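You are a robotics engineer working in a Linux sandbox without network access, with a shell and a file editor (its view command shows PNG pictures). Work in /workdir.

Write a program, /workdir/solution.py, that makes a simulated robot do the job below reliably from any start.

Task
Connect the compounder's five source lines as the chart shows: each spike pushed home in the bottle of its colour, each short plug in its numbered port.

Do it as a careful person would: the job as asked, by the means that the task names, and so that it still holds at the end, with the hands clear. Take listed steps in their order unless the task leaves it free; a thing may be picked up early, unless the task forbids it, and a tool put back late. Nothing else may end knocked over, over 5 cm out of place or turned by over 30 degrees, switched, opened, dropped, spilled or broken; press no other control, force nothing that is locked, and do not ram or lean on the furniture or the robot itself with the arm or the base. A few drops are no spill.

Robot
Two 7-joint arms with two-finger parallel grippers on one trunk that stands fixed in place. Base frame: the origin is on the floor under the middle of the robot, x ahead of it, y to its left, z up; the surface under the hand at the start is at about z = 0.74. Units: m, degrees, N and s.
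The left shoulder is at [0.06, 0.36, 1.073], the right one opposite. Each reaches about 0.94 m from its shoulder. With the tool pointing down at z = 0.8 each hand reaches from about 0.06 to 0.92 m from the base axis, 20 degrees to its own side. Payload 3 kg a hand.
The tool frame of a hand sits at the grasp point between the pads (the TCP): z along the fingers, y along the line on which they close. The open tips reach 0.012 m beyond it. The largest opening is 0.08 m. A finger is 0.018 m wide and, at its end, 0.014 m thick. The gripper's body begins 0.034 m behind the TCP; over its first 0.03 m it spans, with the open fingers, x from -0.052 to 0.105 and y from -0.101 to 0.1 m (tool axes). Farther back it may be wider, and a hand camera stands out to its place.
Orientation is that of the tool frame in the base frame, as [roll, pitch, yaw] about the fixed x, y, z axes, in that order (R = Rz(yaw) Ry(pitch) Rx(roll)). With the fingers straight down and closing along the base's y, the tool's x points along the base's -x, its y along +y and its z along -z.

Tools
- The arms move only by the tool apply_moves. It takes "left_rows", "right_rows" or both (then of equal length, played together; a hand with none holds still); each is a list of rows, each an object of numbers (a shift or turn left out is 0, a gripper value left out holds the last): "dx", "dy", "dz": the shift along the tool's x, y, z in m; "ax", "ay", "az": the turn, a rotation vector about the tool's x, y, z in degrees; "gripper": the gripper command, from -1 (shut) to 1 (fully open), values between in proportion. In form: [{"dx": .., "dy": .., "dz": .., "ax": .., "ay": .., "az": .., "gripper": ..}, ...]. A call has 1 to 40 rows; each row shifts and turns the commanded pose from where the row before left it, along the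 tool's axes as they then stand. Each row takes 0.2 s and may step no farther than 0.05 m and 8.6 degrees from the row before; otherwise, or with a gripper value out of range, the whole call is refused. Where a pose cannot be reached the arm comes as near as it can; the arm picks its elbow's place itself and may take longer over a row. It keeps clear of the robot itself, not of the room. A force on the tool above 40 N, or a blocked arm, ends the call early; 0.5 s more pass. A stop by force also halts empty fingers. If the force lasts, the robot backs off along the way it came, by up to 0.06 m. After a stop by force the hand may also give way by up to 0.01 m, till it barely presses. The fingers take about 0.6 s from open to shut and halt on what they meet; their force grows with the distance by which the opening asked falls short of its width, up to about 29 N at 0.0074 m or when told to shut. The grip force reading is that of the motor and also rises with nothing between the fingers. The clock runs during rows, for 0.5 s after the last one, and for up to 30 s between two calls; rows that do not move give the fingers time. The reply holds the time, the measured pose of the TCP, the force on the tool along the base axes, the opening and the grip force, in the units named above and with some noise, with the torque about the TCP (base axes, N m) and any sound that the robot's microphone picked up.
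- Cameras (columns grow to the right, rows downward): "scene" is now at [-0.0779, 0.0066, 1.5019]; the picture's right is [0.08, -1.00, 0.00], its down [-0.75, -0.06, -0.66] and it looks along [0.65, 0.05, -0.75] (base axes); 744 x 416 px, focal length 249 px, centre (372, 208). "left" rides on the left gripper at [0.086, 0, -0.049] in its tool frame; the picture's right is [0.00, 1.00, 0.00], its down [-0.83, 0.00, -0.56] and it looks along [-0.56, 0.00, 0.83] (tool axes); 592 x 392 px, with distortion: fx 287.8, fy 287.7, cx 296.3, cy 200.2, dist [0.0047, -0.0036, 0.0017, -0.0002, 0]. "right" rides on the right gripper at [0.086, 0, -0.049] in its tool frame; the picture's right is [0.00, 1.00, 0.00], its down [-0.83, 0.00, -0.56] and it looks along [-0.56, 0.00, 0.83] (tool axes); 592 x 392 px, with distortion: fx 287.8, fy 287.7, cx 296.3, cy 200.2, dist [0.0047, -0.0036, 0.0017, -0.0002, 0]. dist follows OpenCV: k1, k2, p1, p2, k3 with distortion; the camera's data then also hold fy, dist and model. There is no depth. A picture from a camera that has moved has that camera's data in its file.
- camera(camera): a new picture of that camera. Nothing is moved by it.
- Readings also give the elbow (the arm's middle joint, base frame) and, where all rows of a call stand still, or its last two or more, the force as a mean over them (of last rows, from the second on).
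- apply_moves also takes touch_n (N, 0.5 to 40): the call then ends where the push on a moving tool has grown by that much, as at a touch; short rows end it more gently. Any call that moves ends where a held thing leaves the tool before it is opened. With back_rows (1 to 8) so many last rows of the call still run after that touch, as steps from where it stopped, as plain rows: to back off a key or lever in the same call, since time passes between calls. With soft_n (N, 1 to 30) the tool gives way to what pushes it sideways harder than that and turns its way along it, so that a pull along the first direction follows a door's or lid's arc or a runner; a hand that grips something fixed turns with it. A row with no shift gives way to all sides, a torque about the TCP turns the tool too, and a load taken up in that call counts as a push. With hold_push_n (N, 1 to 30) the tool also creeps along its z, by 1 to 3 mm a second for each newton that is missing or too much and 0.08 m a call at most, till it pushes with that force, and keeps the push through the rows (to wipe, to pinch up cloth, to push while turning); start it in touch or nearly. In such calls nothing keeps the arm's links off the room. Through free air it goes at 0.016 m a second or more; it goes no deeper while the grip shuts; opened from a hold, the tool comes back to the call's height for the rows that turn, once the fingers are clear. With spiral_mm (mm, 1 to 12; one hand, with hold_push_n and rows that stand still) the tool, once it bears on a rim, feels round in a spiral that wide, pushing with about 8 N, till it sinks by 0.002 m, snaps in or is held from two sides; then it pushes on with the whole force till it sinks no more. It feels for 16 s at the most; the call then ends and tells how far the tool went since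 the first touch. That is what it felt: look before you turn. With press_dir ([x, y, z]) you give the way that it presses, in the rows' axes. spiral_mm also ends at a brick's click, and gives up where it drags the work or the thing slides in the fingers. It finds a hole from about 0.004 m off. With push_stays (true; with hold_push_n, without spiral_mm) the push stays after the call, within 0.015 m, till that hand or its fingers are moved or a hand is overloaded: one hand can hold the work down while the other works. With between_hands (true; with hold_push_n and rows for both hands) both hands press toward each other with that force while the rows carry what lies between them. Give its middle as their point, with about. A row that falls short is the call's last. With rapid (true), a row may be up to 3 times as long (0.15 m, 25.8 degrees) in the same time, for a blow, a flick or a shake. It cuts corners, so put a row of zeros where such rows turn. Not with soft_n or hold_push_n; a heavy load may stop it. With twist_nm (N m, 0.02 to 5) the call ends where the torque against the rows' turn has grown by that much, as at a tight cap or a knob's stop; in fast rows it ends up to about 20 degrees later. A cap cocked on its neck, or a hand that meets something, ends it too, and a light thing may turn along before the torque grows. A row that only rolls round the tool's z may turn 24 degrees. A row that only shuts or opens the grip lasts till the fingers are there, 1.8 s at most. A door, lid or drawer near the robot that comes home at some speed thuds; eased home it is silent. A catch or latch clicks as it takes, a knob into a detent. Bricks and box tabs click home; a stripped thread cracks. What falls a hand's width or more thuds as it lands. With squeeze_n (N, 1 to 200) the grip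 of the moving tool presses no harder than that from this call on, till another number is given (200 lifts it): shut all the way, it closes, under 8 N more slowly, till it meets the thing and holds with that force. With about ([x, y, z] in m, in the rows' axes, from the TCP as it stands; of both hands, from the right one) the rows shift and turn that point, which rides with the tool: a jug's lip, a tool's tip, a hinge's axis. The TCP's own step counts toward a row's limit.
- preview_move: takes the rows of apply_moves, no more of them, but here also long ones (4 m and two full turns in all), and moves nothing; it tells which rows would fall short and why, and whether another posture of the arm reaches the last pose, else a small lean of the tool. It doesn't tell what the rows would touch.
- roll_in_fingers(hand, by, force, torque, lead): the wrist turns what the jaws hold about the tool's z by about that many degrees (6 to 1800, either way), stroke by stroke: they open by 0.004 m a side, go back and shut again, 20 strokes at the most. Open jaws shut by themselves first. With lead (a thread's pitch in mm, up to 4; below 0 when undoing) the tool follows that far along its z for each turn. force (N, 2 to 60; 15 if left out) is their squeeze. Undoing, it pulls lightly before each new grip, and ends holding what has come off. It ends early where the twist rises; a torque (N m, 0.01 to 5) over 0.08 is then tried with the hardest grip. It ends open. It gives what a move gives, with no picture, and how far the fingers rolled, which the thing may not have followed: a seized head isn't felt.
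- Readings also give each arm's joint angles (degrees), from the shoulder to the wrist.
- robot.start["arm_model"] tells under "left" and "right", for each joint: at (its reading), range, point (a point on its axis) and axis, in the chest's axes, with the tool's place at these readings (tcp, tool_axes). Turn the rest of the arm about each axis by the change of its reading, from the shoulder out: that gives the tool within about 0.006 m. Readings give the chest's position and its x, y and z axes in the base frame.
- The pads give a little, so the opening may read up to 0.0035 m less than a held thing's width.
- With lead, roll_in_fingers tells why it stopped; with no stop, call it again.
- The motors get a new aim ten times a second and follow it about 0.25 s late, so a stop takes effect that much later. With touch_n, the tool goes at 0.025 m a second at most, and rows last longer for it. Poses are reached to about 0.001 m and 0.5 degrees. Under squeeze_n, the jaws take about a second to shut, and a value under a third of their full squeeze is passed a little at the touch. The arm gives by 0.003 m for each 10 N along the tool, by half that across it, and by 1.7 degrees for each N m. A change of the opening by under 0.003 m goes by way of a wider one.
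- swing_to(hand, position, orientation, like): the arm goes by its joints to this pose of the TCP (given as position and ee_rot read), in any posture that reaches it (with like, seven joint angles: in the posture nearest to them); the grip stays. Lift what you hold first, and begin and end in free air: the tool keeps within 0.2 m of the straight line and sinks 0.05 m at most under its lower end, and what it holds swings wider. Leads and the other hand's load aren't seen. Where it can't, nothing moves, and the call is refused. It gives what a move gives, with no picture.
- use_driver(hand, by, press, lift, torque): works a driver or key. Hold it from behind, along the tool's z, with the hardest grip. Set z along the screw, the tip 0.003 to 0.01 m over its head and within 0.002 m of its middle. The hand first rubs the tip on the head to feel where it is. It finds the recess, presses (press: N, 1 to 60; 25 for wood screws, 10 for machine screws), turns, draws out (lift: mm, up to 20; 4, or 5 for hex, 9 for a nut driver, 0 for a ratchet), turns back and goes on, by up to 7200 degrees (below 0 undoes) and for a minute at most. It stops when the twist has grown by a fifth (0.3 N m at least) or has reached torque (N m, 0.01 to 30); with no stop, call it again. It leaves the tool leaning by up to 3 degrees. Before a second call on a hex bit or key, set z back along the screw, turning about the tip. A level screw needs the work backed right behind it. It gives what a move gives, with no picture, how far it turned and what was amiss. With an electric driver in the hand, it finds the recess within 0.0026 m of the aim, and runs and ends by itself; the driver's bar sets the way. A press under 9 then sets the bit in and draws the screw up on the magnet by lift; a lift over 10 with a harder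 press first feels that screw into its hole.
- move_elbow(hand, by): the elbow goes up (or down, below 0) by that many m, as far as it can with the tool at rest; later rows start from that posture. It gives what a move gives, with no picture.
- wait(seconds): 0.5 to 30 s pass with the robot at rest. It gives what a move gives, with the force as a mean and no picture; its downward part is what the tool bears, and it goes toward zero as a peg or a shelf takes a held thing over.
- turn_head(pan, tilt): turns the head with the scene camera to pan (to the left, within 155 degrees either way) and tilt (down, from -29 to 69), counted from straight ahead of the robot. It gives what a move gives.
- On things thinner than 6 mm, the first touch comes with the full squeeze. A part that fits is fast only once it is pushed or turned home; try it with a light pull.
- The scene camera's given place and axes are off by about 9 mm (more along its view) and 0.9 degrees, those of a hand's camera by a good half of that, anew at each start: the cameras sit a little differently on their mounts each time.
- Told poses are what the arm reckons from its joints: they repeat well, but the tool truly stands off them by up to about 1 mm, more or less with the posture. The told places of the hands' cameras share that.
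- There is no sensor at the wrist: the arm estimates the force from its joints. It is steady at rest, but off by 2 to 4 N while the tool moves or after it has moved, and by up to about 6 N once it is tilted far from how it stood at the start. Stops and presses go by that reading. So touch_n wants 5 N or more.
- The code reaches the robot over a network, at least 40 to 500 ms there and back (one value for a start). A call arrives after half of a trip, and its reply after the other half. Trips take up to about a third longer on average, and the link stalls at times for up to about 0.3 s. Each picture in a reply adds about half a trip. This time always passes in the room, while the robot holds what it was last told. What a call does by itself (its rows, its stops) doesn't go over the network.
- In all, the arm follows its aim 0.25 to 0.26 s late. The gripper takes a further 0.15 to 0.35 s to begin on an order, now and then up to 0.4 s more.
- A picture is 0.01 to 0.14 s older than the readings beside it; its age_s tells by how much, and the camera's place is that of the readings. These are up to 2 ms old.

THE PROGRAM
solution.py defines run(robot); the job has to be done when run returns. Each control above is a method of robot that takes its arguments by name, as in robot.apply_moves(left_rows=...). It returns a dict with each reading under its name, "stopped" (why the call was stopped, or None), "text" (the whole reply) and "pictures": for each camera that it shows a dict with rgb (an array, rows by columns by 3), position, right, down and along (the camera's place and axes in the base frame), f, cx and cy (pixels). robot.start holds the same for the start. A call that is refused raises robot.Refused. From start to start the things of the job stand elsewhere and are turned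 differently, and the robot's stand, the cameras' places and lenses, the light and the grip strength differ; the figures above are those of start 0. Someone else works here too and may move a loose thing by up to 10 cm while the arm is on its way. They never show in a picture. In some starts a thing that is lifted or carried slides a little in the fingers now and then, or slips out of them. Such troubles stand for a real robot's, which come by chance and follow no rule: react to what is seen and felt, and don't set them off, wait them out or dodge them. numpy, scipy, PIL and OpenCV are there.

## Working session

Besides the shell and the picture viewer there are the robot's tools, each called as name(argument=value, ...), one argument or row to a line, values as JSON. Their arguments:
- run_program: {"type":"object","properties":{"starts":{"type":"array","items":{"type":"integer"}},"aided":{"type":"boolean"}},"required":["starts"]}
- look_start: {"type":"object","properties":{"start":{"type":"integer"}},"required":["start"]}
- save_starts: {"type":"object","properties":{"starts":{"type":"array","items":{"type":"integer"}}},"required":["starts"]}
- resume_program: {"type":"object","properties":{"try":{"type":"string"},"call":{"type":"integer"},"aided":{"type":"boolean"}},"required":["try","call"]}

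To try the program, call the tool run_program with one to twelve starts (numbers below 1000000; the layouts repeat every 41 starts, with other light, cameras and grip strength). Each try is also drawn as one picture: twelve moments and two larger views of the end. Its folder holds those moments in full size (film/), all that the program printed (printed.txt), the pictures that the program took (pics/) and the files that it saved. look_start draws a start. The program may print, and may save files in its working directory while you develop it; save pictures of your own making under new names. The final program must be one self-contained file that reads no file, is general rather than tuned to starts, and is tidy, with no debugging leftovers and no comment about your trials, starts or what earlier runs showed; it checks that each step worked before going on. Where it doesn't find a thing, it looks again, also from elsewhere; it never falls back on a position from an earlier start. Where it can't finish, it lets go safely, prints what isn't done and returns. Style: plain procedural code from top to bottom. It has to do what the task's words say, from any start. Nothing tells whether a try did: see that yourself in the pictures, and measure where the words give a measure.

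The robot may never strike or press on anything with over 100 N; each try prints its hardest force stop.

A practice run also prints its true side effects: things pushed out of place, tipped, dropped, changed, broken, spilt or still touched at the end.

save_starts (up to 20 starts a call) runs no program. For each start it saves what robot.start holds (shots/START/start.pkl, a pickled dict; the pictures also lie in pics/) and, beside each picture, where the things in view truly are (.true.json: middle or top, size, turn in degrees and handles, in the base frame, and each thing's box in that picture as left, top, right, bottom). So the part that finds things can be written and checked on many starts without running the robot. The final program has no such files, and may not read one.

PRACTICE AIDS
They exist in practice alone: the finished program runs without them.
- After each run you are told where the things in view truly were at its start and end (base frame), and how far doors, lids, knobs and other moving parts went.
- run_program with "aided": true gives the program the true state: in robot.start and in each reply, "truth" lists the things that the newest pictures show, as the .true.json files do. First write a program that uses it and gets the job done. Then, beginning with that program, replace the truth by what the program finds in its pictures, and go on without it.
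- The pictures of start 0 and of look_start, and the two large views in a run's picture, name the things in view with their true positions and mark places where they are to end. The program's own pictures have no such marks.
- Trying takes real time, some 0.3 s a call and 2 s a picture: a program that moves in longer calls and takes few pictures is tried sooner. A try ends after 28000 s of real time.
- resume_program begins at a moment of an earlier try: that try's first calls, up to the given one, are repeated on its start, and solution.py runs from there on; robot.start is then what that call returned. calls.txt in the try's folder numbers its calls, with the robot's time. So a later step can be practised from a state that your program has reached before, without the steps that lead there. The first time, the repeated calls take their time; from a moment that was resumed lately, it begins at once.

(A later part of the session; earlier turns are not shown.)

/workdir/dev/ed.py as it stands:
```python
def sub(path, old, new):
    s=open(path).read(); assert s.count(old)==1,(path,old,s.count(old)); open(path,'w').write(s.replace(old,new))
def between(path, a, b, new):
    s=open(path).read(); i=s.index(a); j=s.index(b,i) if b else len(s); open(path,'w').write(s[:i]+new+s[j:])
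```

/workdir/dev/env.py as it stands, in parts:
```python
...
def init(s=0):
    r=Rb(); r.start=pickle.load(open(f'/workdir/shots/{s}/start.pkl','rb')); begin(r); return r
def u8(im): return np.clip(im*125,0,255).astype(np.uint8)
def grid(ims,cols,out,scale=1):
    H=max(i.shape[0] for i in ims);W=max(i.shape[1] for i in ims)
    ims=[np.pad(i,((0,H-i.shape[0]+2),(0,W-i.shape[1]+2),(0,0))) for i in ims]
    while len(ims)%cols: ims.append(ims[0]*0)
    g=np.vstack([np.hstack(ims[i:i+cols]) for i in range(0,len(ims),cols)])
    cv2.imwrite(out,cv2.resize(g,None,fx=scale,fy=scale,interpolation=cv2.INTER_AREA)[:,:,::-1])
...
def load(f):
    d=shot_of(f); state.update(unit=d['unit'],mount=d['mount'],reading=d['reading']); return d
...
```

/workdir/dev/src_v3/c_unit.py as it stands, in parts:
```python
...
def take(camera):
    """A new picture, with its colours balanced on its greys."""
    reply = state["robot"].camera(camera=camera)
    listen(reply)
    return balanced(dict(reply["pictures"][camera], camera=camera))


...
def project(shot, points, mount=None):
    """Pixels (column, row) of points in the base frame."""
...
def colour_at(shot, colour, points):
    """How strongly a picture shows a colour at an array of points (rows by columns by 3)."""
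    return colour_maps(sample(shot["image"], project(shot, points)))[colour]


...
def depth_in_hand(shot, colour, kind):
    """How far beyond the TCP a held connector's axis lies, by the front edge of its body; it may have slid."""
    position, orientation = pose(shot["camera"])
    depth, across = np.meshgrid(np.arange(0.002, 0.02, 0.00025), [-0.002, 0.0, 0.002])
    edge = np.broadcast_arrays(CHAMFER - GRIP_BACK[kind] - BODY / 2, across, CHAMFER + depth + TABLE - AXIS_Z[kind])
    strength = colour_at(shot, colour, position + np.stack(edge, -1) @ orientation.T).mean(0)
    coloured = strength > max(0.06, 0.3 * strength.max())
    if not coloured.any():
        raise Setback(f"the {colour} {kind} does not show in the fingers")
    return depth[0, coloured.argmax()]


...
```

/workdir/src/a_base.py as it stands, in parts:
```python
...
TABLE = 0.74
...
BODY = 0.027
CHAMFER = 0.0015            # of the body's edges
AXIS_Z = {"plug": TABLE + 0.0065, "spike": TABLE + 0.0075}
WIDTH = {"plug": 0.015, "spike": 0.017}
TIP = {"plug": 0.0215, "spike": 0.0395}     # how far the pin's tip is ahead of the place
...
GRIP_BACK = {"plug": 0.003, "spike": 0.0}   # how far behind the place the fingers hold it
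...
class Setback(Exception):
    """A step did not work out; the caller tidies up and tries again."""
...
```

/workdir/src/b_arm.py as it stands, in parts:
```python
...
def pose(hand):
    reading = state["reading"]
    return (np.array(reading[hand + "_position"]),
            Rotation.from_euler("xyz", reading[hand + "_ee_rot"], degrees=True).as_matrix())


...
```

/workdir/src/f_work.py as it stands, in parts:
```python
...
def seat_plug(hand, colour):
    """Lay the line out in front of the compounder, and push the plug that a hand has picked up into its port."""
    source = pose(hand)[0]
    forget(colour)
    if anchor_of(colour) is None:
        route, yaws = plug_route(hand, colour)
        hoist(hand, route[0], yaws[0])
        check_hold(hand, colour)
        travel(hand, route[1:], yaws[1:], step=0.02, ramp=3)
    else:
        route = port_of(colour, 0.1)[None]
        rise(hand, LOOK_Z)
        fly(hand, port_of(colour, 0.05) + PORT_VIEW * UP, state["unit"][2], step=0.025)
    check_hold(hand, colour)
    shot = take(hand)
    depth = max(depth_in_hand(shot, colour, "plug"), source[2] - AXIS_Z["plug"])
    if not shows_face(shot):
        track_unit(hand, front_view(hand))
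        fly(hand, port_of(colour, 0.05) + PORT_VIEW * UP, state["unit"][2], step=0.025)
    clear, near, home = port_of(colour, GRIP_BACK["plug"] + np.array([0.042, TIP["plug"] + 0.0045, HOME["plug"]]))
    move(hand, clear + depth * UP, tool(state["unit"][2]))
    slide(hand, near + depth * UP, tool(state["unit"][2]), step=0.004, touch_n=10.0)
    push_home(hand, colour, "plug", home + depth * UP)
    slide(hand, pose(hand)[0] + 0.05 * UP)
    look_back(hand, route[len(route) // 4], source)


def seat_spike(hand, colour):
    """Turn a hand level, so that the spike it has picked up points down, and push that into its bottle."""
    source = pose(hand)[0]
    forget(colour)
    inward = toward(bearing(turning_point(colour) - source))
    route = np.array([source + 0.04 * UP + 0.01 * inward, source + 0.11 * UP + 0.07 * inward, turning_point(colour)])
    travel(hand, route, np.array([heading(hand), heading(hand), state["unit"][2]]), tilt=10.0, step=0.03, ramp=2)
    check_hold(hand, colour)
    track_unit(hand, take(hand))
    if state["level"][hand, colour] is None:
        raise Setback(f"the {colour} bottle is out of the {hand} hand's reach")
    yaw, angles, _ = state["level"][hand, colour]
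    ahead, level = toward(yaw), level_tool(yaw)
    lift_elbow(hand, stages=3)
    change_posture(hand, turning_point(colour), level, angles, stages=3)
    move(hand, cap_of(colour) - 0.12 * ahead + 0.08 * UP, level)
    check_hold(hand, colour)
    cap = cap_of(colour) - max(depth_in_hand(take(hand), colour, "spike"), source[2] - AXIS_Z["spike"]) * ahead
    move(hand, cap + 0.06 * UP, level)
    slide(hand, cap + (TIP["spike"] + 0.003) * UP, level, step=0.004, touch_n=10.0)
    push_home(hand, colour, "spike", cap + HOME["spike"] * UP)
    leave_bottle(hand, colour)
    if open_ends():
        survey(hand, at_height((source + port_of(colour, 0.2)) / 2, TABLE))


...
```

```bash
cd /workdir && cat src/e_plan.py; cat dev/build.sh; cat dev/dbg.py; cat dev/lg.sh
```

```text
# ---------------------------------------------------------------- planning

def anchor_of(colour):
    """Where a line's cable leaves its seated end, or None if it is loose."""
    if (colour, "plug") in state["seated"]:
        return port_of(colour, 0.04)
    if (colour, "spike") in state["seated"]:
        return cap_of(colour) + 0.05 * UP
    return None


def turning_point(colour):
    """The place in front of the compounder where a hand turns level for this line's spike, and back."""
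    return at_height((port_of(colour) + cap_of(colour)) / 2 - 0.18 * toward(state["unit"][2]), HOVER_Z)


def level_posture(hand, colour):
    """Best heading and joint angles for a level hand at a bottle, with their worth; None if there are none."""
    turns = np.repeat([-12.0, -6.0, 0.0, 6.0, 12.0], 24)
    yaws = state["unit"][2] + turns
    angles = LEVEL_POSTURE + np.random.default_rng(0).normal(0.0, 20.0, (len(turns), 7))
    margins = []
    for place in (cap_of(colour) + 0.06 * UP, cap_of(colour) + 0.02 * UP, turning_point(colour)):
        angles, margin = inverse(hand, place, level_tool(yaws), angles)
        margins.append(margin)
    margin = np.min(margins[1:], 0)
    worth = np.minimum(margin, 30.0) - 0.05 * np.abs(angles - LEVEL_POSTURE).max(1) - 0.5 * np.abs(turns)
    best = np.where(margin > 8.0, worth, -np.inf).argmax()
    return (yaws[best], angles[best], worth[best]) if margin[best] > 8.0 else None


def plan_seating():
    """Note for each connector which hands can seat it, the better one first."""
    state["level"] = {(hand, colour): level_posture(hand, colour) for hand in HANDS for colour in HUES}
    state["able"] = {}
    for colour in HUES:
        state["able"][colour, "plug"] = [hand for hand in HANDS
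                                         if within_reach(hand, port_of(colour, 0.01), state["unit"][2])]
        state["able"][colour, "spike"] = sorted((hand for hand in HANDS if state["level"][hand, colour]),
                                                key=lambda hand: -state["level"][hand, colour][2])


def hand_room(points, yaws):
    """How far the body and camera of a hand that is down on the table stay from all obstacles."""
    body = np.meshgrid(np.linspace(-0.03, 0.03, 4), np.linspace(-0.101, 0.101, 11))
    camera = np.meshgrid(np.linspace(-0.105, 0.052, 9), np.linspace(-0.05, 0.05, 6))
    ahead, left = (np.r_[a.ravel(), b.ravel()] for a, b in zip(body, camera))
    return on_map(state["room"], in_base(frames(points, yaws), ahead, left, 0.0)).min(1)


def can_grasp(hand, points, yaws, *spare):
    return np.all([within_reach(hand, at_height(points, z), yaws, *spare) for z in (GRASP_Z, LOOK_Z, HOVER_Z)], 0)


def untried(points, yaws):
    """Whether grasps differ from all those that have failed."""
    fresh = np.ones(np.shape(yaws), bool)
    for point, yaw in state["failed"]:
        fresh &= (level_distance(points, point) > 0.01) | (np.abs(angle_between(yaws, yaw) - 90.0) < 70.0)
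    return fresh


def white_parts(line):
    """Points on the flange and pin of a line's spike."""
    if "spike" not in line["ends"]:
        return np.zeros((0, 3))
    place, yaw = line["ends"]["spike"]
    return in_base((*place[:2], yaw), np.array([0.022, 0.022, 0.022, 0.028, 0.034, 0.039]),
                   np.array([-0.008, 0.0, 0.008, 0.0, 0.0, 0.0]), TABLE)


def points_of(colours):
    """Points on these lines, and one far away so that there is always a nearest."""
    lines = [line for colour, line in state["lines"].items() if colour in colours]
    return np.vstack([[[-1.0, 0.0, TABLE]]] + [line["points"] for line in lines] + [white_parts(line) for line in lines])


def other_lines(colour):
    return points_of(set(HUES) - {colour})


def gap_to(points, places):
    return cKDTree(points[:, :2]).query(places[..., :2])[0]


def lies_under(colour, other):
    """Whether another line crosses over this one: it was laid later, or it makes a gap in this one."""
    line, later = state["lines"][colour], state["laid"][other] - state["laid"][colour]
    spots = line["points"] if later > 0 else line["gaps"] if later == 0 else []
    return other != colour and len(spots) > 0 and cdist(spots, state["lines"][other]["points"]).min() < 0.004


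def connector_grasp(colour, kind):
    """Hand, point, heading and opening for a connector that can be picked up and seated; else None."""
    line = state["lines"].get(colour)
    if not line or kind not in line["ends"]:
        return None
    place, yaw = line["ends"][kind]
    point, width = place - GRIP_BACK[kind] * toward(yaw), WIDTH[kind] + 0.008
    own = np.vstack([line["points"], white_parts(line)])
    for points, half_width in ((own, 0.014), (other_lines(colour), 0.0)):
        ahead, left = np.abs(in_frame((*point[:2], yaw), points))
        if np.any((ahead < 0.012) & (left >= half_width) & (left < width / 2 + 0.0155)):
            return None
    ahead, left = in_frame((*place[:2], yaw), other_lines(colour))
    if np.any((ahead > -0.025) & (ahead < TIP[kind] + 0.002) & (np.abs(left) < 0.008)):
        return None
    if hand_room(point[None], np.array([yaw]))[0] < 0.012 or not untried(point, yaw):
        return None
    hands = [hand for hand in state["able"][colour, kind] if can_grasp(hand, point, yaw)]
    if kind == "plug":
        hands.sort(key=lambda hand: -SIDE[hand] * point[1])
    hands.sort(key=lambda hand: level_distance(pose(hand)[0], point) > 0.03)
    return (hands[0], point, yaw, width) if hands else None


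def free_lengths(colour):
    """For each point of a line, how far it is along the cable from the end that hangs lowest from a pinch there."""
    line, anchor = state["lines"][colour], anchor_of(colour)
    sides = np.array([line["along"], line["along"].max() - line["along"]])
    if anchor is None:
        return LINE - sides.min(0)
    ends = line["points"][sides.argmin(1)]
    if "spike" in line["ends"]:
        return sides[level_distance(ends, line["ends"]["spike"][0]).argmin()] + 0.025
    gaps = level_distance(ends, anchor)
    return np.maximum(LINE - 0.04 - gaps.min() - sides[gaps.argmin()], 0.05)


def cable_grasp(colour):
    """Hand, point, heading and opening to pinch a line's cable; None if there is no room anywhere."""
    line = state["lines"].get(colour)
    if not line:
        return None
    own, foreign = line["points"], other_lines(colour)
    picks = np.argsort(line["along"])[::10]
    near = cdist(own[picks], own) < 0.007
    spots = near @ own / near.sum(1, keepdims=True)
    ends = np.array(line["thick"] + [own[line["along"].argmin()], own[line["along"].argmax()]])
    usable = (cdist(spots, ends).min(1) > 0.03) & (gap_to(foreign, spots) > 0.012)
    if anchor_of(colour) is not None:
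        usable &= level_distance(spots, anchor_of(colour)) > 0.06
    if not usable.any():
        return None
    turns = np.arange(0.0, 360.0, 15.0)
    spots, picks = np.repeat(spots[usable], len(turns), 0), np.repeat(picks[usable], len(turns))
    yaws = np.tile(turns, usable.sum())
    foreign = np.vstack([white_parts(line), foreign])
    ahead, left = np.abs(in_frame(frames(spots, yaws), np.vstack([own, foreign[gap_to(own, foreign) < 0.05]])))
    left[ahead > 0.012] = 1.0
    outside = left[:, len(own):].min(1, initial=1.0)
    left = left[:, :len(own)]
    widths = np.full(len(spots), 0.022)
    for _ in range(4):      # open wider till no finger comes down on the line itself
        beside = np.where(left < widths[:, None] / 2 + 0.016, left, 0.0).max(1)
        widths = np.maximum(widths, 2.0 * beside + 0.01)
    inside = left < widths[:, None] / 2
    doubled = np.any(inside & (np.abs(line["along"] - line["along"][picks, None]) > 0.045), 1) | (inside.sum(1) > 75)
    spare = np.minimum(np.where(inside, 1.0, left).min(1), outside) - widths / 2 - 0.014
    room = hand_room(spots, yaws)
    wanted = LINE / 2 if anchor_of(colour) is None else 0.1
    worth = (6.0 * np.minimum(spare, 0.008) + 3.0 * np.minimum(room, 0.035) - 3.0 * widths - 0.15 * doubled
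             - 0.5 * np.abs(free_lengths(colour)[picks] - wanted))
    worth[(widths > 0.056) | (spare < 0.002) | (room < 0.007) | ~untried(spots, yaws)] = -np.inf
    worths = []
    for hand in HANDS:
        stays = (level_distance(spots, pose(hand)[0]) < 0.012) & (angle_between(yaws, heading(hand)) < 16.0)
        worths.append(np.where(can_grasp(hand, spots, yaws), worth + 0.05 * (stays + SIDE[hand] * spots[:, 1]), -np.inf))
    which, i = np.unravel_index(np.argmax(worths), (2, len(spots)))
    return (HANDS[which], spots[i], yaws[i], widths[i]) if np.isfinite(worths[which][i]) else None


def table_spots():
    """Spots on the free table that have room for a hand."""
    spots = state["cells"][::10, ::10].reshape(-1, 3)
    return spots[(on_map(state["room"], spots) > 0.08) & (on_map(state["edge_room"], spots) > 0.04)
                 & (spots[:, 0] < 0.72)]


def lane_worth(colour, kind, places, yaws, lanes, spread=0.0):
    """How good it is to lay a line along lanes, so that an end comes to lie at places with these headings.

    A doubled line lies by spread to either side of its lane.
    """
    others = other_lines(colour)
    loose = points_of([other for other in HUES if other != colour and anchor_of(other) is None])
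    end = in_base(frames(places, yaws), np.array([-0.04, 0.0, 0.04]), 0.0, TABLE)
    worth = (1.5 * np.minimum(gap_to(others, end).min(1) - spread, 0.07)
             + 0.5 * np.minimum(gap_to(others, lanes) - spread, 0.04).mean(1)
             + 3.0 * np.minimum(gap_to(loose, lanes).min(1) - spread, 0.035)
             + 2.0 * np.minimum(hand_room(places, yaws) - spread, 0.05)
             + 3.0 * np.minimum(on_map(state["edge_room"], np.hstack([end, lanes])).min(1) - spread, 0.055)
             + 3.0 * np.minimum(on_map(state["room"], lanes).min(1) - spread, 0.03))
    for gain, spare, spare_turn in ((0.1, 0.0, 0.0), (0.05, 0.015, 10.0), (0.03, 0.03, 20.0)):
        worth += gain * np.any([can_grasp(hand, places, yaws, spare + spread / 2, spare_turn)
                                for hand in state["able"][colour, kind]], 0)
    return worth


def passable(hand, points, yaws):
    """Whether a hand reaches all of each row of poses without having to unwind its wrist."""
    return within_reach(hand, points, yaws).all(1) & (np.abs(np.diff(wrist_turn(hand, points, yaws))) < 120.0).all(1)


def plug_route(hand, colour):
    """Poses from overhead down to a port, along which a hand that holds the plug lays the line out.

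    The route is as long as the line, so that no slack is left to go astray.
    """
    lead, first, pause, second = (grid.reshape(-1, 1) for grid in np.meshgrid(
        np.arange(0.0, 0.21, 0.025), np.arange(-150.0, 151.0, 15.0), [0.0, 0.06], [-90.0, -45.0, 0.0, 45.0, 90.0]))
    stride, bend = 0.02, np.radians(0.06)       # bend: the cable that a degree of turn takes up
    along = np.arange(0.0, LINE - 0.08, stride)
    again = lead + bend * np.abs(first) + pause
    yaws = state["unit"][2] + 180.0 + sum(np.sign(turn) * np.clip((along - start) / bend, 0.0, np.abs(turn))
                                          for start, turn in ((lead, first), (again, second)))
    lanes = port_of(colour, 0.05) + stride * (np.cumsum(toward(yaws), 1) - toward(yaws))
    route = at_height(lanes, np.interp((along / along[-2]) ** 0.85, [0.0, 1.0], [PORT_Z + PORT_VIEW, CARRY_Z]))[:, :-1]
    depth, side = in_frame(state["unit"], lanes)
    open_slots = [slot for slot, other in zip(SLOTS, state["chart"]) if other != colour and anchor_of(other) is None]
    before_port = np.any([np.abs(side - slot) < 0.02 for slot in open_slots + [np.inf]], 0)
    worth = (lane_worth(colour, "spike", lanes[:, -1], yaws[:, -1], lanes)
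             - 0.4 * np.where(before_port, np.maximum(depth + 0.17, 0.0), 0.0).max(1)
             - 0.0002 * (np.abs(first) + 1.5 * np.abs(second))[:, 0] - 0.05 * lanes[:, -1, 0])
    usable = passable(hand, route, yaws[:, :-1] + 180.0) & ((again + bend * np.abs(second))[:, 0] < along[-1] - 0.1)
    if not usable.any():
        raise Setback(f"there is no lane for the {colour} line")
    i = np.where(usable, worth, -np.inf).argmax()
    return route[i, ::-1], yaws[i, -2::-1] + 180.0


def cable_route(hand, colour, kind):
    """Point overhead, last point and heading for a hand that pinches a cable, to lay it out so that an end lies well."""
    line, anchor, position = state["lines"][colour], anchor_of(colour), pose(hand)[0]
    lengths, distances = free_lengths(colour), level_distance(line["points"], position)
    hang = lengths[distances.argmin()]
    if anchor is None:
        spread, twists = 0.04, [90.0, -90.0]
    else:
        freer = line["points"][np.where(distances < 0.02, lengths, np.inf).argmin()] - position
        spread, twists = 0.0, [0.0 if freer @ toward(heading(hand)) > 0.0 else 180.0]
    spots = table_spots()
    spot, outward, twist = (grid.ravel() for grid in np.meshgrid(range(len(spots)), np.arange(0.0, 360.0, 20.0), twists))
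    places, yaws = spots[spot], outward + twist
    lanes = places[:, None] - np.linspace(0.0, hang - 0.05, 8)[:, None] * toward(outward)[:, None]
    route = np.stack([at_height(places + 0.01 * toward(outward), TABLE + hang + 0.06),
                      at_height(lanes[:, -1], GRASP_Z + 0.016)], 1)
    usable = (passable(hand, route, yaws[:, None]) & (hand_room(route[:, 1], yaws) > 0.025)
              & (on_map(state["edge_room"], route[:, 1]) > 0.04))
    if anchor is not None:
        usable &= ((np.linalg.norm(route - anchor, axis=2).max(1) < LINE - 0.07 - hang)
                   & (angle_between(outward, bearing(places - anchor)) < 80.0))
    if not usable.any():
        raise Setback(f"there is no free place for the {colour} line")
    places, outward, lanes, route, yaws = (values[usable] for values in (places, outward, lanes, route, yaws))
    worth = (lane_worth(colour, kind, places, outward, lanes, spread) - 0.03 * level_distance(places, position)
             - 0.00004 * angle_between(yaws, heading(hand)))
    return *route[worth.argmax()], yaws[worth.argmax()]


def is_caught(colour):
    """Whether a loose line may run under the compounder, and drawing it away has not been tried too often."""
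    return (colour in state["lines"] and anchor_of(colour) is None and state["freed"].count(colour) < 3
            and gap_to_unit(state["lines"][colour]["points"]).min() < 0.008)


def freeing_goal(hand, colour):
    """Where a hand that pinches a caught line goes, to draw it sideways out from under the compounder."""
    line, position = state["lines"][colour], pose(hand)[0]
    gaps = gap_to_unit(line["points"])
    lengths = np.abs(line["along"] - line["along"][level_distance(line["points"], position).argmin()])
    i = np.where(gaps < gaps.min() + 0.004, lengths, np.inf).argmin()
    turns = np.arange(75.0, 161.0, 5.0)
    outward = state["unit"][2] + np.sign(in_frame(state["unit"], line["points"][i])[1]) * turns
    goals = at_height(line["points"][i] + (lengths[i] + 0.07) * toward(outward), GRASP_Z + 0.03)
    yaws = np.full(len(turns), heading(hand))
    room = np.min([hand_room(points, yaws) for points in np.linspace(position, goals, 6)[1:]], 0)
    usable = can_grasp(hand, goals, yaws) & (room > 0.004) & (on_map(state["edge_room"], goals) > 0.05)
    if not usable.any():
        raise Setback(f"there is no room to draw the {colour} line away from the compounder")
    return goals[np.where(usable, np.minimum(room, 0.02) - 0.0003 * np.abs(turns - 90.0), -np.inf).argmax()]


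def resting_place(hand, colour):
    """A free spot near a hand where it can put down what it holds of a line."""
    position = pose(hand)[0]
    spots = table_spots()
    yaws = np.full(len(spots), heading(hand))
    usable = can_grasp(hand, spots, yaws) & (hand_room(spots, yaws) > 0.02)
    if anchor_of(colour) is not None:
        usable &= level_distance(spots, anchor_of(colour)) < 0.28
    worth = (np.minimum(gap_to(other_lines(colour), spots), 0.06) + np.minimum(on_map(state["edge_room"], spots), 0.12)
             - 0.2 * level_distance(spots, position))
    return spots[np.where(usable, worth, -np.inf).argmax()] if usable.any() else position
cd /workdir; cat src/*.py dev/dbg.py $@ > solution.py; python -m pyflakes solution.py 2>/dev/null | grep -v -e redefinition -e 'imported but'; python -m py_compile solution.py


# ------------------------------------------------------------ development only
import pickle, time, functools, traceback
np.set_printoptions(precision=4,suppress=True,linewidth=200)
LOG=open('log.txt','w',buffering=1); NSHOT=[0]; NMAP=[0]
def log(*a): print(f"[{state['reading']['t']:.0f}]",*a,file=LOG)
def take(camera):
    r=state['robot'].camera(camera=camera); listen(r); shot=dict(r['pictures'][camera],camera=camera); NSHOT[0]+=1
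    state['truth']=r.get('truth')
    pickle.dump(dict(shot=shot,truth=r.get('truth'),reading={k:v for k,v in state['reading'].items() if k not in('pictures','truth')},
        unit=state.get('unit'),mount=dict(state['mount']),seated=set(state['seated'])),open(f's{NSHOT[0]:03d}.pkl','wb'))
    log('   shot',NSHOT[0],camera)
    return balanced(shot)
COL=dict(red=(255,0,0),yellow=(255,220,0),green=(0,200,0),blue=(40,90,255),purple=(200,0,255))
def mapview():
    im=np.full(MAP_SHAPE+(3,),150,np.uint8); im[state['marked']]=120; im[state['room']==0]=40; im[~state['on_table']]=(110,80,60)
    for c in HUES: im[state['coloured'][c]]=np.array(COL[c])//2
    px=lambda p:(int(round((p[1]-MAP_ORIGIN[1])/CELL)),int(round((p[0]-MAP_ORIGIN[0])/CELL)))
    for c,l in state['lines'].items(): im[l['mask']]=COL[c]
    for c,l in state['lines'].items():
        for k,(p,h) in l['ends'].items(): cv2.line(im,px(p),px(p+0.04*toward(h)),(255,255,255) if k=='spike' else (0,0,0),2)
    if ROUTE[0] is not None:
        for p in ROUTE[0]: cv2.circle(im,px(p),1,(0,255,255),-1)
    return im
_read_map=read_map
def read_map():
    _read_map(); cv2.imwrite(f'm{NSHOT[0]:03d}.png',mapview()[::-1,::-1,::-1])
_keep=keep
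def keep(reply):
    _keep(reply)
    ex=[l for l in reply['text'].splitlines() if l.startswith('heard')]
    st=(reply["stopped"] or "").replace("; the commanded pose is now the measured one","").replace("stopped in ","")[:90]
    if (st or ex) and "as was asked" not in st and not ("sank" in st and ex): log("   !",st,ex,np.array(reply[state["hand"]+"_position"]),reply[state["hand"]+"_force"])
    return reply
def traced(name,show=False):
    f=globals()[name]
    def g(*a,**k):
        if not show: log(name,*[x for x in a if not callable(x)])
        try: r=f(*a,**k)
        except Exception as e:
            if not getattr(e,'told',0): log('  FAIL in',name,type(e).__name__,e,pose(state['hand'])[0],joints(state['hand']),opening(state['hand'])); e.told=1
            raise
        if show: log('  ',name,'->',r)
        return r
    globals()[name]=g
for n in ('work_on','shift_line','tidy_up','look_for','leave_bottle','press_afresh','survey_table'): traced(n)
for n in ('cable_route',): traced(n,True)
ROUTE=[None]
_plug_route=plug_route
def plug_route(hand,colour):
    r,y=_plug_route(hand,colour); ROUTE[0]=r; log('   route',r[0],y[0].round(),'spike at',(r[0]-0.02*toward(y[0]))[:2]); return r,y
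_seat_plug=seat_plug
def seat_plug(hand,colour):
    _seat_plug(hand,colour); l=state['lines'].get(colour)
    if l and 'spike' in l['ends'] and ROUTE[0] is not None:
        r=ROUTE[0]; y=bearing(r[0]-r[1]); p,h=l['ends']['spike']
        log('   landed',np.round(in_frame((*(r[0]+0.02*toward(y))[:2],y),p),3),round((h-y+180)%360-180),'graspable' if connector_grasp(colour,'spike') else 'NOT graspable')
    else: log('   landed ?')
_push_home=push_home
def push_home(hand,colour,kind,home):
    n=len(state['sounds']); t=state['reading']['t']; _push_home(hand,colour,kind,home); p,o=pose(hand)
    log('   pushed',colour,kind,((p-home)@o).round(4),state['sounds'][n:],round(state['reading']['t']-t))
_change_posture=change_posture
def change_posture(hand,goal,orientation,angles,stages=1):
    if abs(orientation[2,2])>0.9 and abs(pose(hand)[1][2,2])>0.9: log('   elbow',hand,joints(hand).round(),stages)
    _change_posture(hand,goal,orientation,angles,stages)
_attempt=attempt
def attempt(step,*a):
    ok=_attempt(step,*a)
    if not ok: log('  SETBACK in',getattr(step,'__name__',''),a)
    return ok
_close_on=close_on
def close_on(colour,part,hand,point,yaw,width):
    o=''
    for t in state['truth'] or []:
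        if t['name']==f'{colour} line {part}':
            ht=(t['yaw']+90-yaw+90)%180-90+yaw; e=point+GRIP_BACK[part]*toward(yaw)-(np.array(t['centre'])-toward(ht)*(0.004 if part=='plug' else 0.013))
            o=f"err {e@toward(ht)*1e3:.1f} {e@toward(ht+90)*1e3:.1f} {yaw-ht:.0f} z {t['centre'][2]} tilt {t.get('tilt')}"
    log('   grasp',hand,point[:2],round(yaw),round(width,3),o)
    _close_on(colour,part,hand,point,yaw,width); log('   closed',opening(hand),pose(hand)[0][2].round(4))
for n in ('free_line','check_seats'): traced(n)
for n in ('freeing_goal',): traced(n,True)
_match_housing=match_housing
def match_housing(shot,unit,margin,turns,cell):
    r=_match_housing(shot,unit,margin,turns,cell)
    if cell<0.001: log('   housing %.2f'%r[0],(np.array(in_frame(state['unit'],r[1]))*1e3).round(1),round(r[1][2]-state['unit'][2],1))
    return r
_shows_face=shows_face
def shows_face(shot):
    r=_shows_face(shot)
    if not r: log('   FACE NOT SEEN')
    return r
_shows_seated=shows_seated
def shows_seated(shot,colour,kind):
    r=_shows_seated(shot,colour,kind)
    if not r and pose(shot['camera'])[0][2]>0.9: log('   NOT SEEN seated',colour,kind)
    return r
_depth_in_hand=depth_in_hand
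def depth_in_hand(shot,colour,kind):
    r=_depth_in_hand(shot,colour,kind); p,o=pose(shot['camera'])
    log('   depth %.1f'%(r*1e3),[(o.T@(np.array(t['centre'])-p)*1e3).round(1) for t in state['truth'] or [] if t['name']==f'{colour} line {kind}'],opening(shot['camera']))
    return r
# lg.sh run from to
grep -v -e leave_bottle -e 'hoist ->' -e 'close_on ->' -e 'as was asked' -e "sank.*snap" /workdir/runs/$1/log.txt | sed 's/; the commanded pose is now the measured one//; s/np.float64//; s/array//g' | cut -c1-220 | awk -F'[][]' -v a=${2:-0} -v b=${3:-99999} '$2>=a && $2<=b' | awk '/   shot/{printf "(%s) ",$3; next}{print}'
```

```bash
cd /workdir && cat dev/t9.py; cat dev/env.py; cat dev/ed.py; ls runs | tail -30; df -h . | tail -1
```

```text
exec(open('dev/env.py').read())
import re
rows=[]
for f in sorted(glob.glob('runs/02[67]_start*/log.txt')):
    L=open(f).read().splitlines(); init(int(f.split('start')[1].split('/')[0])%41)
    for i,l in enumerate(L):
        m=re.search(r'depth (\S+) \[array\(\[(.*)\]\)\] (\S+)',l)
        if m:
            w=[x for x in L[:i] if 'work_on' in x and 'FAIL' not in x][-1].split(); n=int([x for x in L[:i] if '  shot' in x][-1].split()[2])
            z=float([x for x in L[:i] if 'closed' in x][-1].split()[-1])
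            nx=[x for x in L[i:] if 'pushed' in x or 'FAIL' in x][0]
            rows.append((w[3],float(m[1]),*map(float,m[2].split(',')),(z-AXIS_Z[w[3]])*1e3,float(m[3]),f.split('/')[1],n,w[2],nx.split()[-1] if 'pushed' in nx else 'FAIL'))
pickle.dump(rows,open('dev/depths.pkl','wb'))
for k in ('plug','spike'):
    R=[r for r in rows if r[0]==k]; a=np.array([r[1:7] for r in R])
    print(k,len(R),'meas-true',(a[:,0]-a[:,3]).mean().round(1),(a[:,0]-a[:,3]).std().round(1),'nominal-true',(a[:,4]-a[:,3]).mean().round(1),(a[:,4]-a[:,3]).std().round(1))
    for r in sorted(R,key=lambda r:r[1]):
        if abs(r[1]-r[4])>1.8 or abs(r[5]-r[4])>1.8 or r[-1] not in '567': print('  meas %.1f true %.1f nom %.1f'%(r[1],r[4],r[5]),r[6:])
import glob,pickle,sys,time
exec(''.join(open(f).read() for f in sorted(glob.glob('/workdir/src/*.py'))))
np.set_printoptions(precision=4,suppress=True,linewidth=200)
class Rb: pass
def init(s=0):
    r=Rb(); r.start=pickle.load(open(f'/workdir/shots/{s}/start.pkl','rb')); begin(r); return r
def u8(im): return np.clip(im*125,0,255).astype(np.uint8)
def grid(ims,cols,out,scale=1):
    H=max(i.shape[0] for i in ims);W=max(i.shape[1] for i in ims)
    ims=[np.pad(i,((0,H-i.shape[0]+2),(0,W-i.shape[1]+2),(0,0))) for i in ims]
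    while len(ims)%cols: ims.append(ims[0]*0)
    g=np.vstack([np.hstack(ims[i:i+cols]) for i in range(0,len(ims),cols)])
    cv2.imwrite(out,cv2.resize(g,None,fx=scale,fy=scale,interpolation=cv2.INTER_AREA)[:,:,::-1])
def shot_of(f):
    d=pickle.load(open(f,'rb')); d['shot']=balanced(d['shot']); return d
DEBUG=[]
def load(f):
    d=shot_of(f); state.update(unit=d['unit'],mount=d['mount'],reading=d['reading']); return d
COL=dict(red=(255,0,0),yellow=(255,220,0),green=(0,200,0),blue=(40,90,255),purple=(200,0,255))
def mapview():
    im=np.full(MAP_SHAPE+(3,),150,np.uint8); im[state['marked']]=120; im[state['room']==0]=40; im[~state['on_table']]=(110,80,60)
    for c in HUES: im[state['coloured'][c]]=np.array(COL[c])//2
    px=lambda p:(int(round((p[1]-MAP_ORIGIN[1])/CELL)),int(round((p[0]-MAP_ORIGIN[0])/CELL)))
    for c,l in state['lines'].items():
        im[l['mask']]=COL[c]
    for c,l in state['lines'].items():
        for k,(p,h) in l['ends'].items(): cv2.line(im,px(p),px(p+0.04*toward(h)),(255,255,255) if k=='spike' else (0,0,0),2)
    return im
def survey_offline(s):
    fs=sorted(glob.glob(f'/workdir/runs/017_start{s}/s*.pkl')); new_map(); T={}
    for i in (7,6,14,13):
        d=load(fs[i]); absorb(d['shot']['camera'],d['shot']); T.update({t['name']:t for t in d['truth']})
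    find_table_edge(); read_map(); return T
LAY=(0,1,2,4,5,6,9,10,16,17,18,19)
def sub(path, old, new):
    s=open(path).read(); assert s.count(old)==1,(path,old,s.count(old)); open(path,'w').write(s.replace(old,new))
def between(path, a, b, new):
    s=open(path).read(); i=s.index(a); j=s.index(b,i) if b else len(s); open(path,'w').write(s[:i]+new+s[j:])
020_start2
020_start5
021_start1
021_start16
021_start17
021_start3
022_start17
023_start17
024_start17
025_start1
025_start16
025_start17
025_start3
026_start1
026_start16
026_start17
026_start3
027_start41
027_start45
027_start47
027_start48
027_start49
027_start50
027_start51
027_start52
028_start0
029_start41
030_start48
031_start41
032_start41
/dev/vda        252G  4.6G   77G   6% /
```

```bash
cd /workdir && cp -r src dev/src_v4 && python - <<'E'
exec(open('/workdir/dev/ed.py').read())
sub('src/a_base.py','CHAMFER = 0.0015            # of the body\'s edges\n','CHAMFER = 0.0015            # of the body\'s edges\nBROW = {"plug": 0.0055, "spike": 0.005}     # how far the edge of the body\'s front face is from its axis\n')
sub('src/c_unit.py','np.arange(0.002, 0.02, 0.00025)','np.arange(0.0, 0.02, 0.00025)')
sub('src/c_unit.py','CHAMFER + depth + TABLE - AXIS_Z[kind])','depth - BROW[kind])')
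sub('src/f_work.py','depth = max(depth_in_hand(shot, colour, "plug"), source[2] - AXIS_Z["plug"])','depth = depth_in_hand(shot, colour, "plug")')
sub('src/f_work.py','max(depth_in_hand(take(hand), colour, "spike"), source[2] - AXIS_Z["spike"]) * ahead','depth_in_hand(take(hand), colour, "spike") * ahead')
E
cat > dev/t10.py <<'E'
exec(open('dev/env.py').read())
rows=pickle.load(open('dev/depths.pkl','rb')); init(0)
out={'plug':[],'spike':[]}
for r in rows:
    d=load(f'runs/{r[7]}/s{r[8]:03d}.pkl')
    m=depth_in_hand(d['shot'],r[9],r[0])*1e3
    out[r[0]].append((m,r[4],r[5],r[1]))
for k,v in out.items():
    a=np.array(v); e=a[:,0]-a[:,1]; print(k,len(a),e.mean().round(2),e.std().round(2),np.sort(e).round(1)); 
    print(np.c_[a[:,0],a[:,1]][np.argsort(a[:,0])].round(1).T)
E
python dev/t10.py
```

```text
plug 62 -0.04 0.92 [-1.9 -1.9 -1.7 -1.5 -1.2 -1.2 -1.1 -1.  -0.9 -0.8 -0.8 -0.8 -0.8 -0.8 -0.7 -0.7 -0.6 -0.6 -0.5 -0.5 -0.5 -0.4 -0.4 -0.3 -0.3 -0.3 -0.3 -0.2 -0.2 -0.2 -0.1 -0.1 -0.  -0.   0.   0.   0.   0.   0.1
  0.1  0.2  0.2  0.3  0.3  0.5  0.5  0.5  0.5  0.6  0.6  0.7  0.8  0.8  1.   1.   1.2  1.2  1.3  1.4  1.6  1.7  3.2]
[[ 1.5  3.3  4.5  5.   5.8  5.8  6.   6.   6.2  6.2  6.2  6.2  6.5  6.5  6.5  6.8  6.8  6.8  6.8  6.8  6.8  6.8  6.8  6.8  7.   7.   7.   7.   7.   7.   7.2  7.2  7.2  7.2  7.2  7.5  7.5  7.5  7.5
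   7.5  7.5  7.5  7.8  7.8  7.8  7.8  8.   8.   8.2  8.2  8.2  8.5  8.5  8.5  8.5  8.8  8.8  9.   9.  11.2 11.5 14.2]
 [ 0.1  2.3  6.4  5.3  6.1  7.2  6.9  4.7  6.2  6.5  6.6  7.4  7.6  6.8  6.4  7.6  7.5  7.3  7.2  7.7  7.5  7.4  6.8  7.2  7.1  6.2  7.8  6.5  6.9  7.   7.9  6.7  8.9  7.4  7.3  8.1  7.5  7.6  6.3
   8.7  7.9  7.   7.7  7.   7.2  9.7  7.7  8.2  7.6  7.9  8.7  9.1  8.3  7.9  6.9  7.5  5.5  8.   8.4 12.  11.3 12.6]]
spike 59 0.03 1.67 [-8.6 -2.3 -2.  -1.8 -1.7 -1.5 -1.5 -1.4 -1.3 -1.3 -1.2 -1.  -1.  -1.  -1.  -1.  -0.9 -0.9 -0.8 -0.7 -0.5 -0.5 -0.2 -0.2 -0.2  0.   0.   0.1  0.2  0.2  0.3  0.3  0.4  0.4  0.5  0.5  0.7  0.8  0.8
  1.   1.   1.   1.1  1.3  1.3  1.3  1.3  1.4  1.4  1.5  1.5  1.7  1.7  1.8  1.8  1.9  2.   2.2  3.2]
[[ 0.   1.5  2.   3.   3.5  3.8  4.2  4.2  4.2  4.5  4.5  4.8  5.   5.   5.2  5.2  5.2  5.2  5.2  5.2  5.2  5.5  5.5  5.8  5.8  6.   6.   6.   6.   6.   6.   6.2  6.2  6.2  6.2  6.5  6.5  6.8  6.8
   6.8  7.   7.   7.   7.   7.2  7.2  7.2  7.5  7.5  7.5  7.5  7.8  7.8  8.2  8.2  8.5  9.  10.  13.5]
 [ 8.6  1.7  3.3  4.   4.9  4.8  4.2  4.8  5.8  4.2  5.5  6.4  4.9  4.2  6.2  5.   6.7  7.6  7.   5.9  3.5  6.8  3.6  6.3  6.   5.7  5.6  7.   8.   5.8  4.5  6.5  4.9  7.   5.3  5.2  5.1  7.9  5.1
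   6.3  5.3  6.6  7.9  5.2  6.6  5.9  7.2  6.5  6.2  7.   5.5  6.8  6.3  6.1  9.2  7.4  5.8  8.6 12.7]]
```

```bash
cd /workdir && cat > dev/t10.py <<'E'
exec(open('dev/env.py').read())
rows=pickle.load(open('dev/depths.pkl','rb')); init(0)
ims=[]
for r in rows:
    d=load(f'runs/{r[7]}/s{r[8]:03d}.pkl'); shot=d['shot']; kind=r[0]; colour=r[9]
    m=depth_in_hand(shot,r[9],r[0])*1e3
    if abs(m-r[4])>2.1 or m<2.1:
        position, orientation = pose(shot["camera"])
        depth, across = np.meshgrid(np.arange(-0.004, 0.022, 0.001), [-0.002, 0.0, 0.002])
        edge = np.broadcast_arrays(CHAMFER - GRIP_BACK[kind] - BODY / 2, across, depth - BROW[kind])
        P=position + np.stack(edge, -1) @ orientation.T
        print(r[0],r[7:10],m,r[4],r[1]); print(colour_at(shot, colour, P).mean(0).round(2))
        px=project(shot,P); c=px[1,10].astype(int); im=u8(shot['image'])[c[1]-50:c[1]+50,c[0]-40:c[0]+40]
        im=cv2.resize(im,None,fx=4,fy=4)
        for j in (4,14,24): cv2.circle(im,tuple(((px[1,j]-c+[40,50])*4+2).astype(int)),2,(255,255,255),-1)
        ims.append(im)
grid(ims,4,'v/a.png')
E
python dev/t10.py
```

```text
spike ('026_start1', 64, 'yellow') 1.5 1.7 2.5
[0.   0.   0.   0.   0.02 0.18 0.43 0.63 0.69 0.71 0.72 0.76 0.79 0.81 0.82 0.84 0.86 0.87 0.89 0.9  0.9  0.87 0.84 0.84 0.87 0.94]
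spike ('026_start17', 93, 'yellow') 5.25 7.6 6.3
[0.   0.   0.   0.   0.   0.   0.01 0.   0.02 0.27 0.49 0.52 0.57 0.6  0.65 0.67 0.72 0.75 0.79 0.82 0.83 0.88 0.97 1.01 1.05 1.03]
spike ('027_start41', 57, 'green') 9.000000000000002 5.8 10.0
[0.   0.   0.   0.03 0.03 0.02 0.   0.   0.01 0.02 0.02 0.02 0.03 0.23 0.36 0.37 0.38 0.41 0.42 0.44 0.46 0.48 0.5  0.52 0.52 0.54]
spike ('027_start47', 53, 'purple') 2.0 3.3 3.0
[0.   0.   0.   0.   0.   0.01 0.17 0.26 0.28 0.3  0.32 0.33 0.36 0.38 0.38 0.39 0.4  0.42 0.44 0.47 0.49 0.51 0.51 0.53 0.54 0.53]
spike ('027_start47', 71, 'green') 8.25 6.1 9.3
[0.   0.   0.   0.   0.   0.   0.   0.   0.   0.   0.   0.   0.15 0.38 0.4  0.4  0.43 0.44 0.46 0.49 0.5  0.52 0.53 0.54 0.56 0.56]
plug ('027_start49', 38, 'green') 1.5 0.1 2.0
[0.   0.   0.   0.   0.   0.14 0.21 0.21 0.23 0.26 0.29 0.34 0.38 0.42 0.45 0.48 0.5  0.51 0.52 0.54 0.55 0.56 0.56 0.47 0.45 0.45]
spike ('027_start49', 71, 'blue') 0.0 8.6 8.5
[0.26 0.25 0.26 0.27 0.25 0.09 0.03 0.   0.   0.   0.   0.07 0.41 0.47 0.49 0.5  0.51 0.55 0.57 0.59 0.63 0.66 0.67 0.69 0.69 0.72]
plug ('027_start50', 45, 'blue') 8.75 5.5 8.3
[0.   0.   0.   0.   0.   0.   0.   0.   0.   0.   0.   0.   0.01 0.24 0.29 0.32 0.37 0.4  0.43 0.44 0.47 0.49 0.52 0.54 0.57 0.59]
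```

View /workdir/v/a.png

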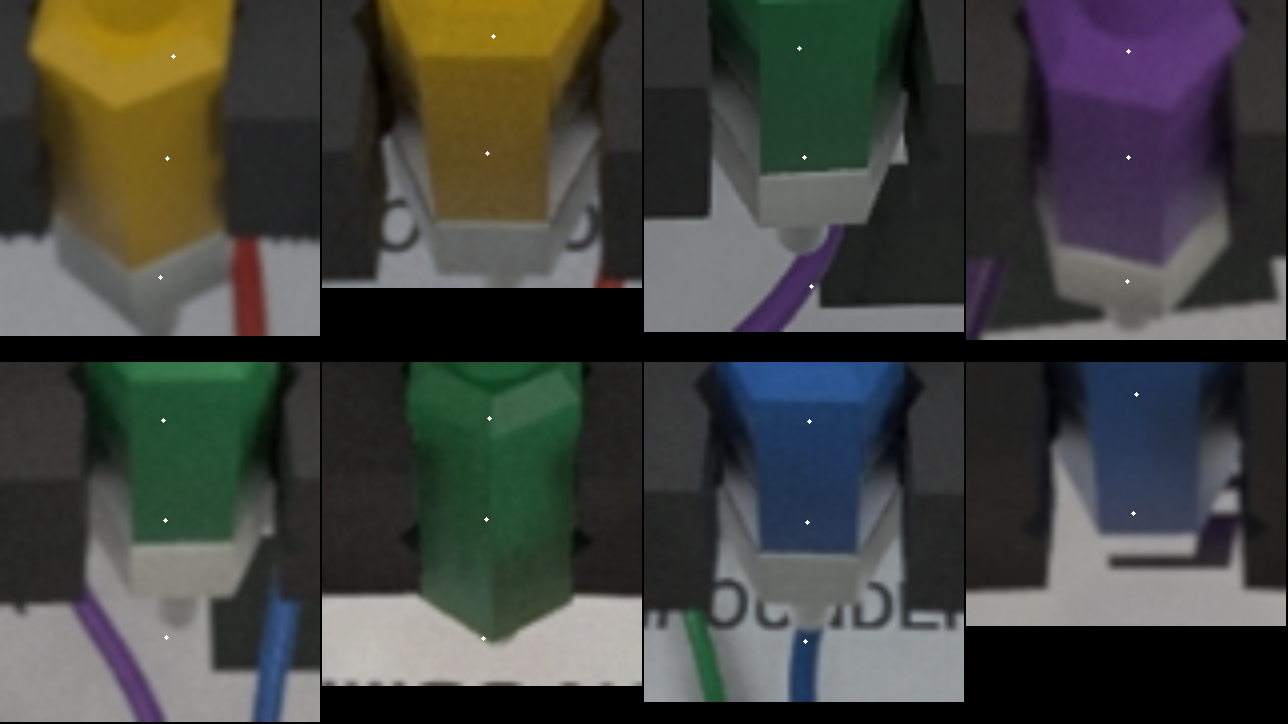

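```bash
cd /workdir && python - <<'E'
exec(open('/workdir/dev/ed.py').read())
between('src/c_unit.py','    coloured = strength > max(0.06, 0.3 * strength.max())','def look_at','''    if strength.max() < 0.06:
        raise Setback(f"the {colour} {kind} does not show in the fingers")
    stretches = ndimage.label(strength > 0.3 * strength.max())[0]
    return depth[0, (stretches == stretches[strength.argmax()]).argmax()]


''')
E
grep -n ndimage src/*.py; grep -n "minimize" src/*.py; python dev/t10.py | grep -v '^\[' ; sh dev/build.sh
```

```text
src/a_base.py:12:from scipy import ndimage
src/c_unit.py:142:    stretches = ndimage.label(strength > 0.3 * strength.max())[0]
src/a_base.py:13:from scipy.optimize import least_squares, minimize
spike ('026_start1', 64, 'yellow') 1.5 1.7 2.5
spike ('026_start17', 93, 'yellow') 5.25 7.6 6.3
spike ('027_start41', 57, 'green') 9.000000000000002 5.8 10.0
spike ('027_start47', 53, 'purple') 2.0 3.3 3.0
spike ('027_start47', 71, 'green') 8.25 6.1 9.3
plug ('027_start49', 38, 'green') 1.5 0.1 2.0
plug ('027_start50', 45, 'blue') 8.75 5.5 8.3
```

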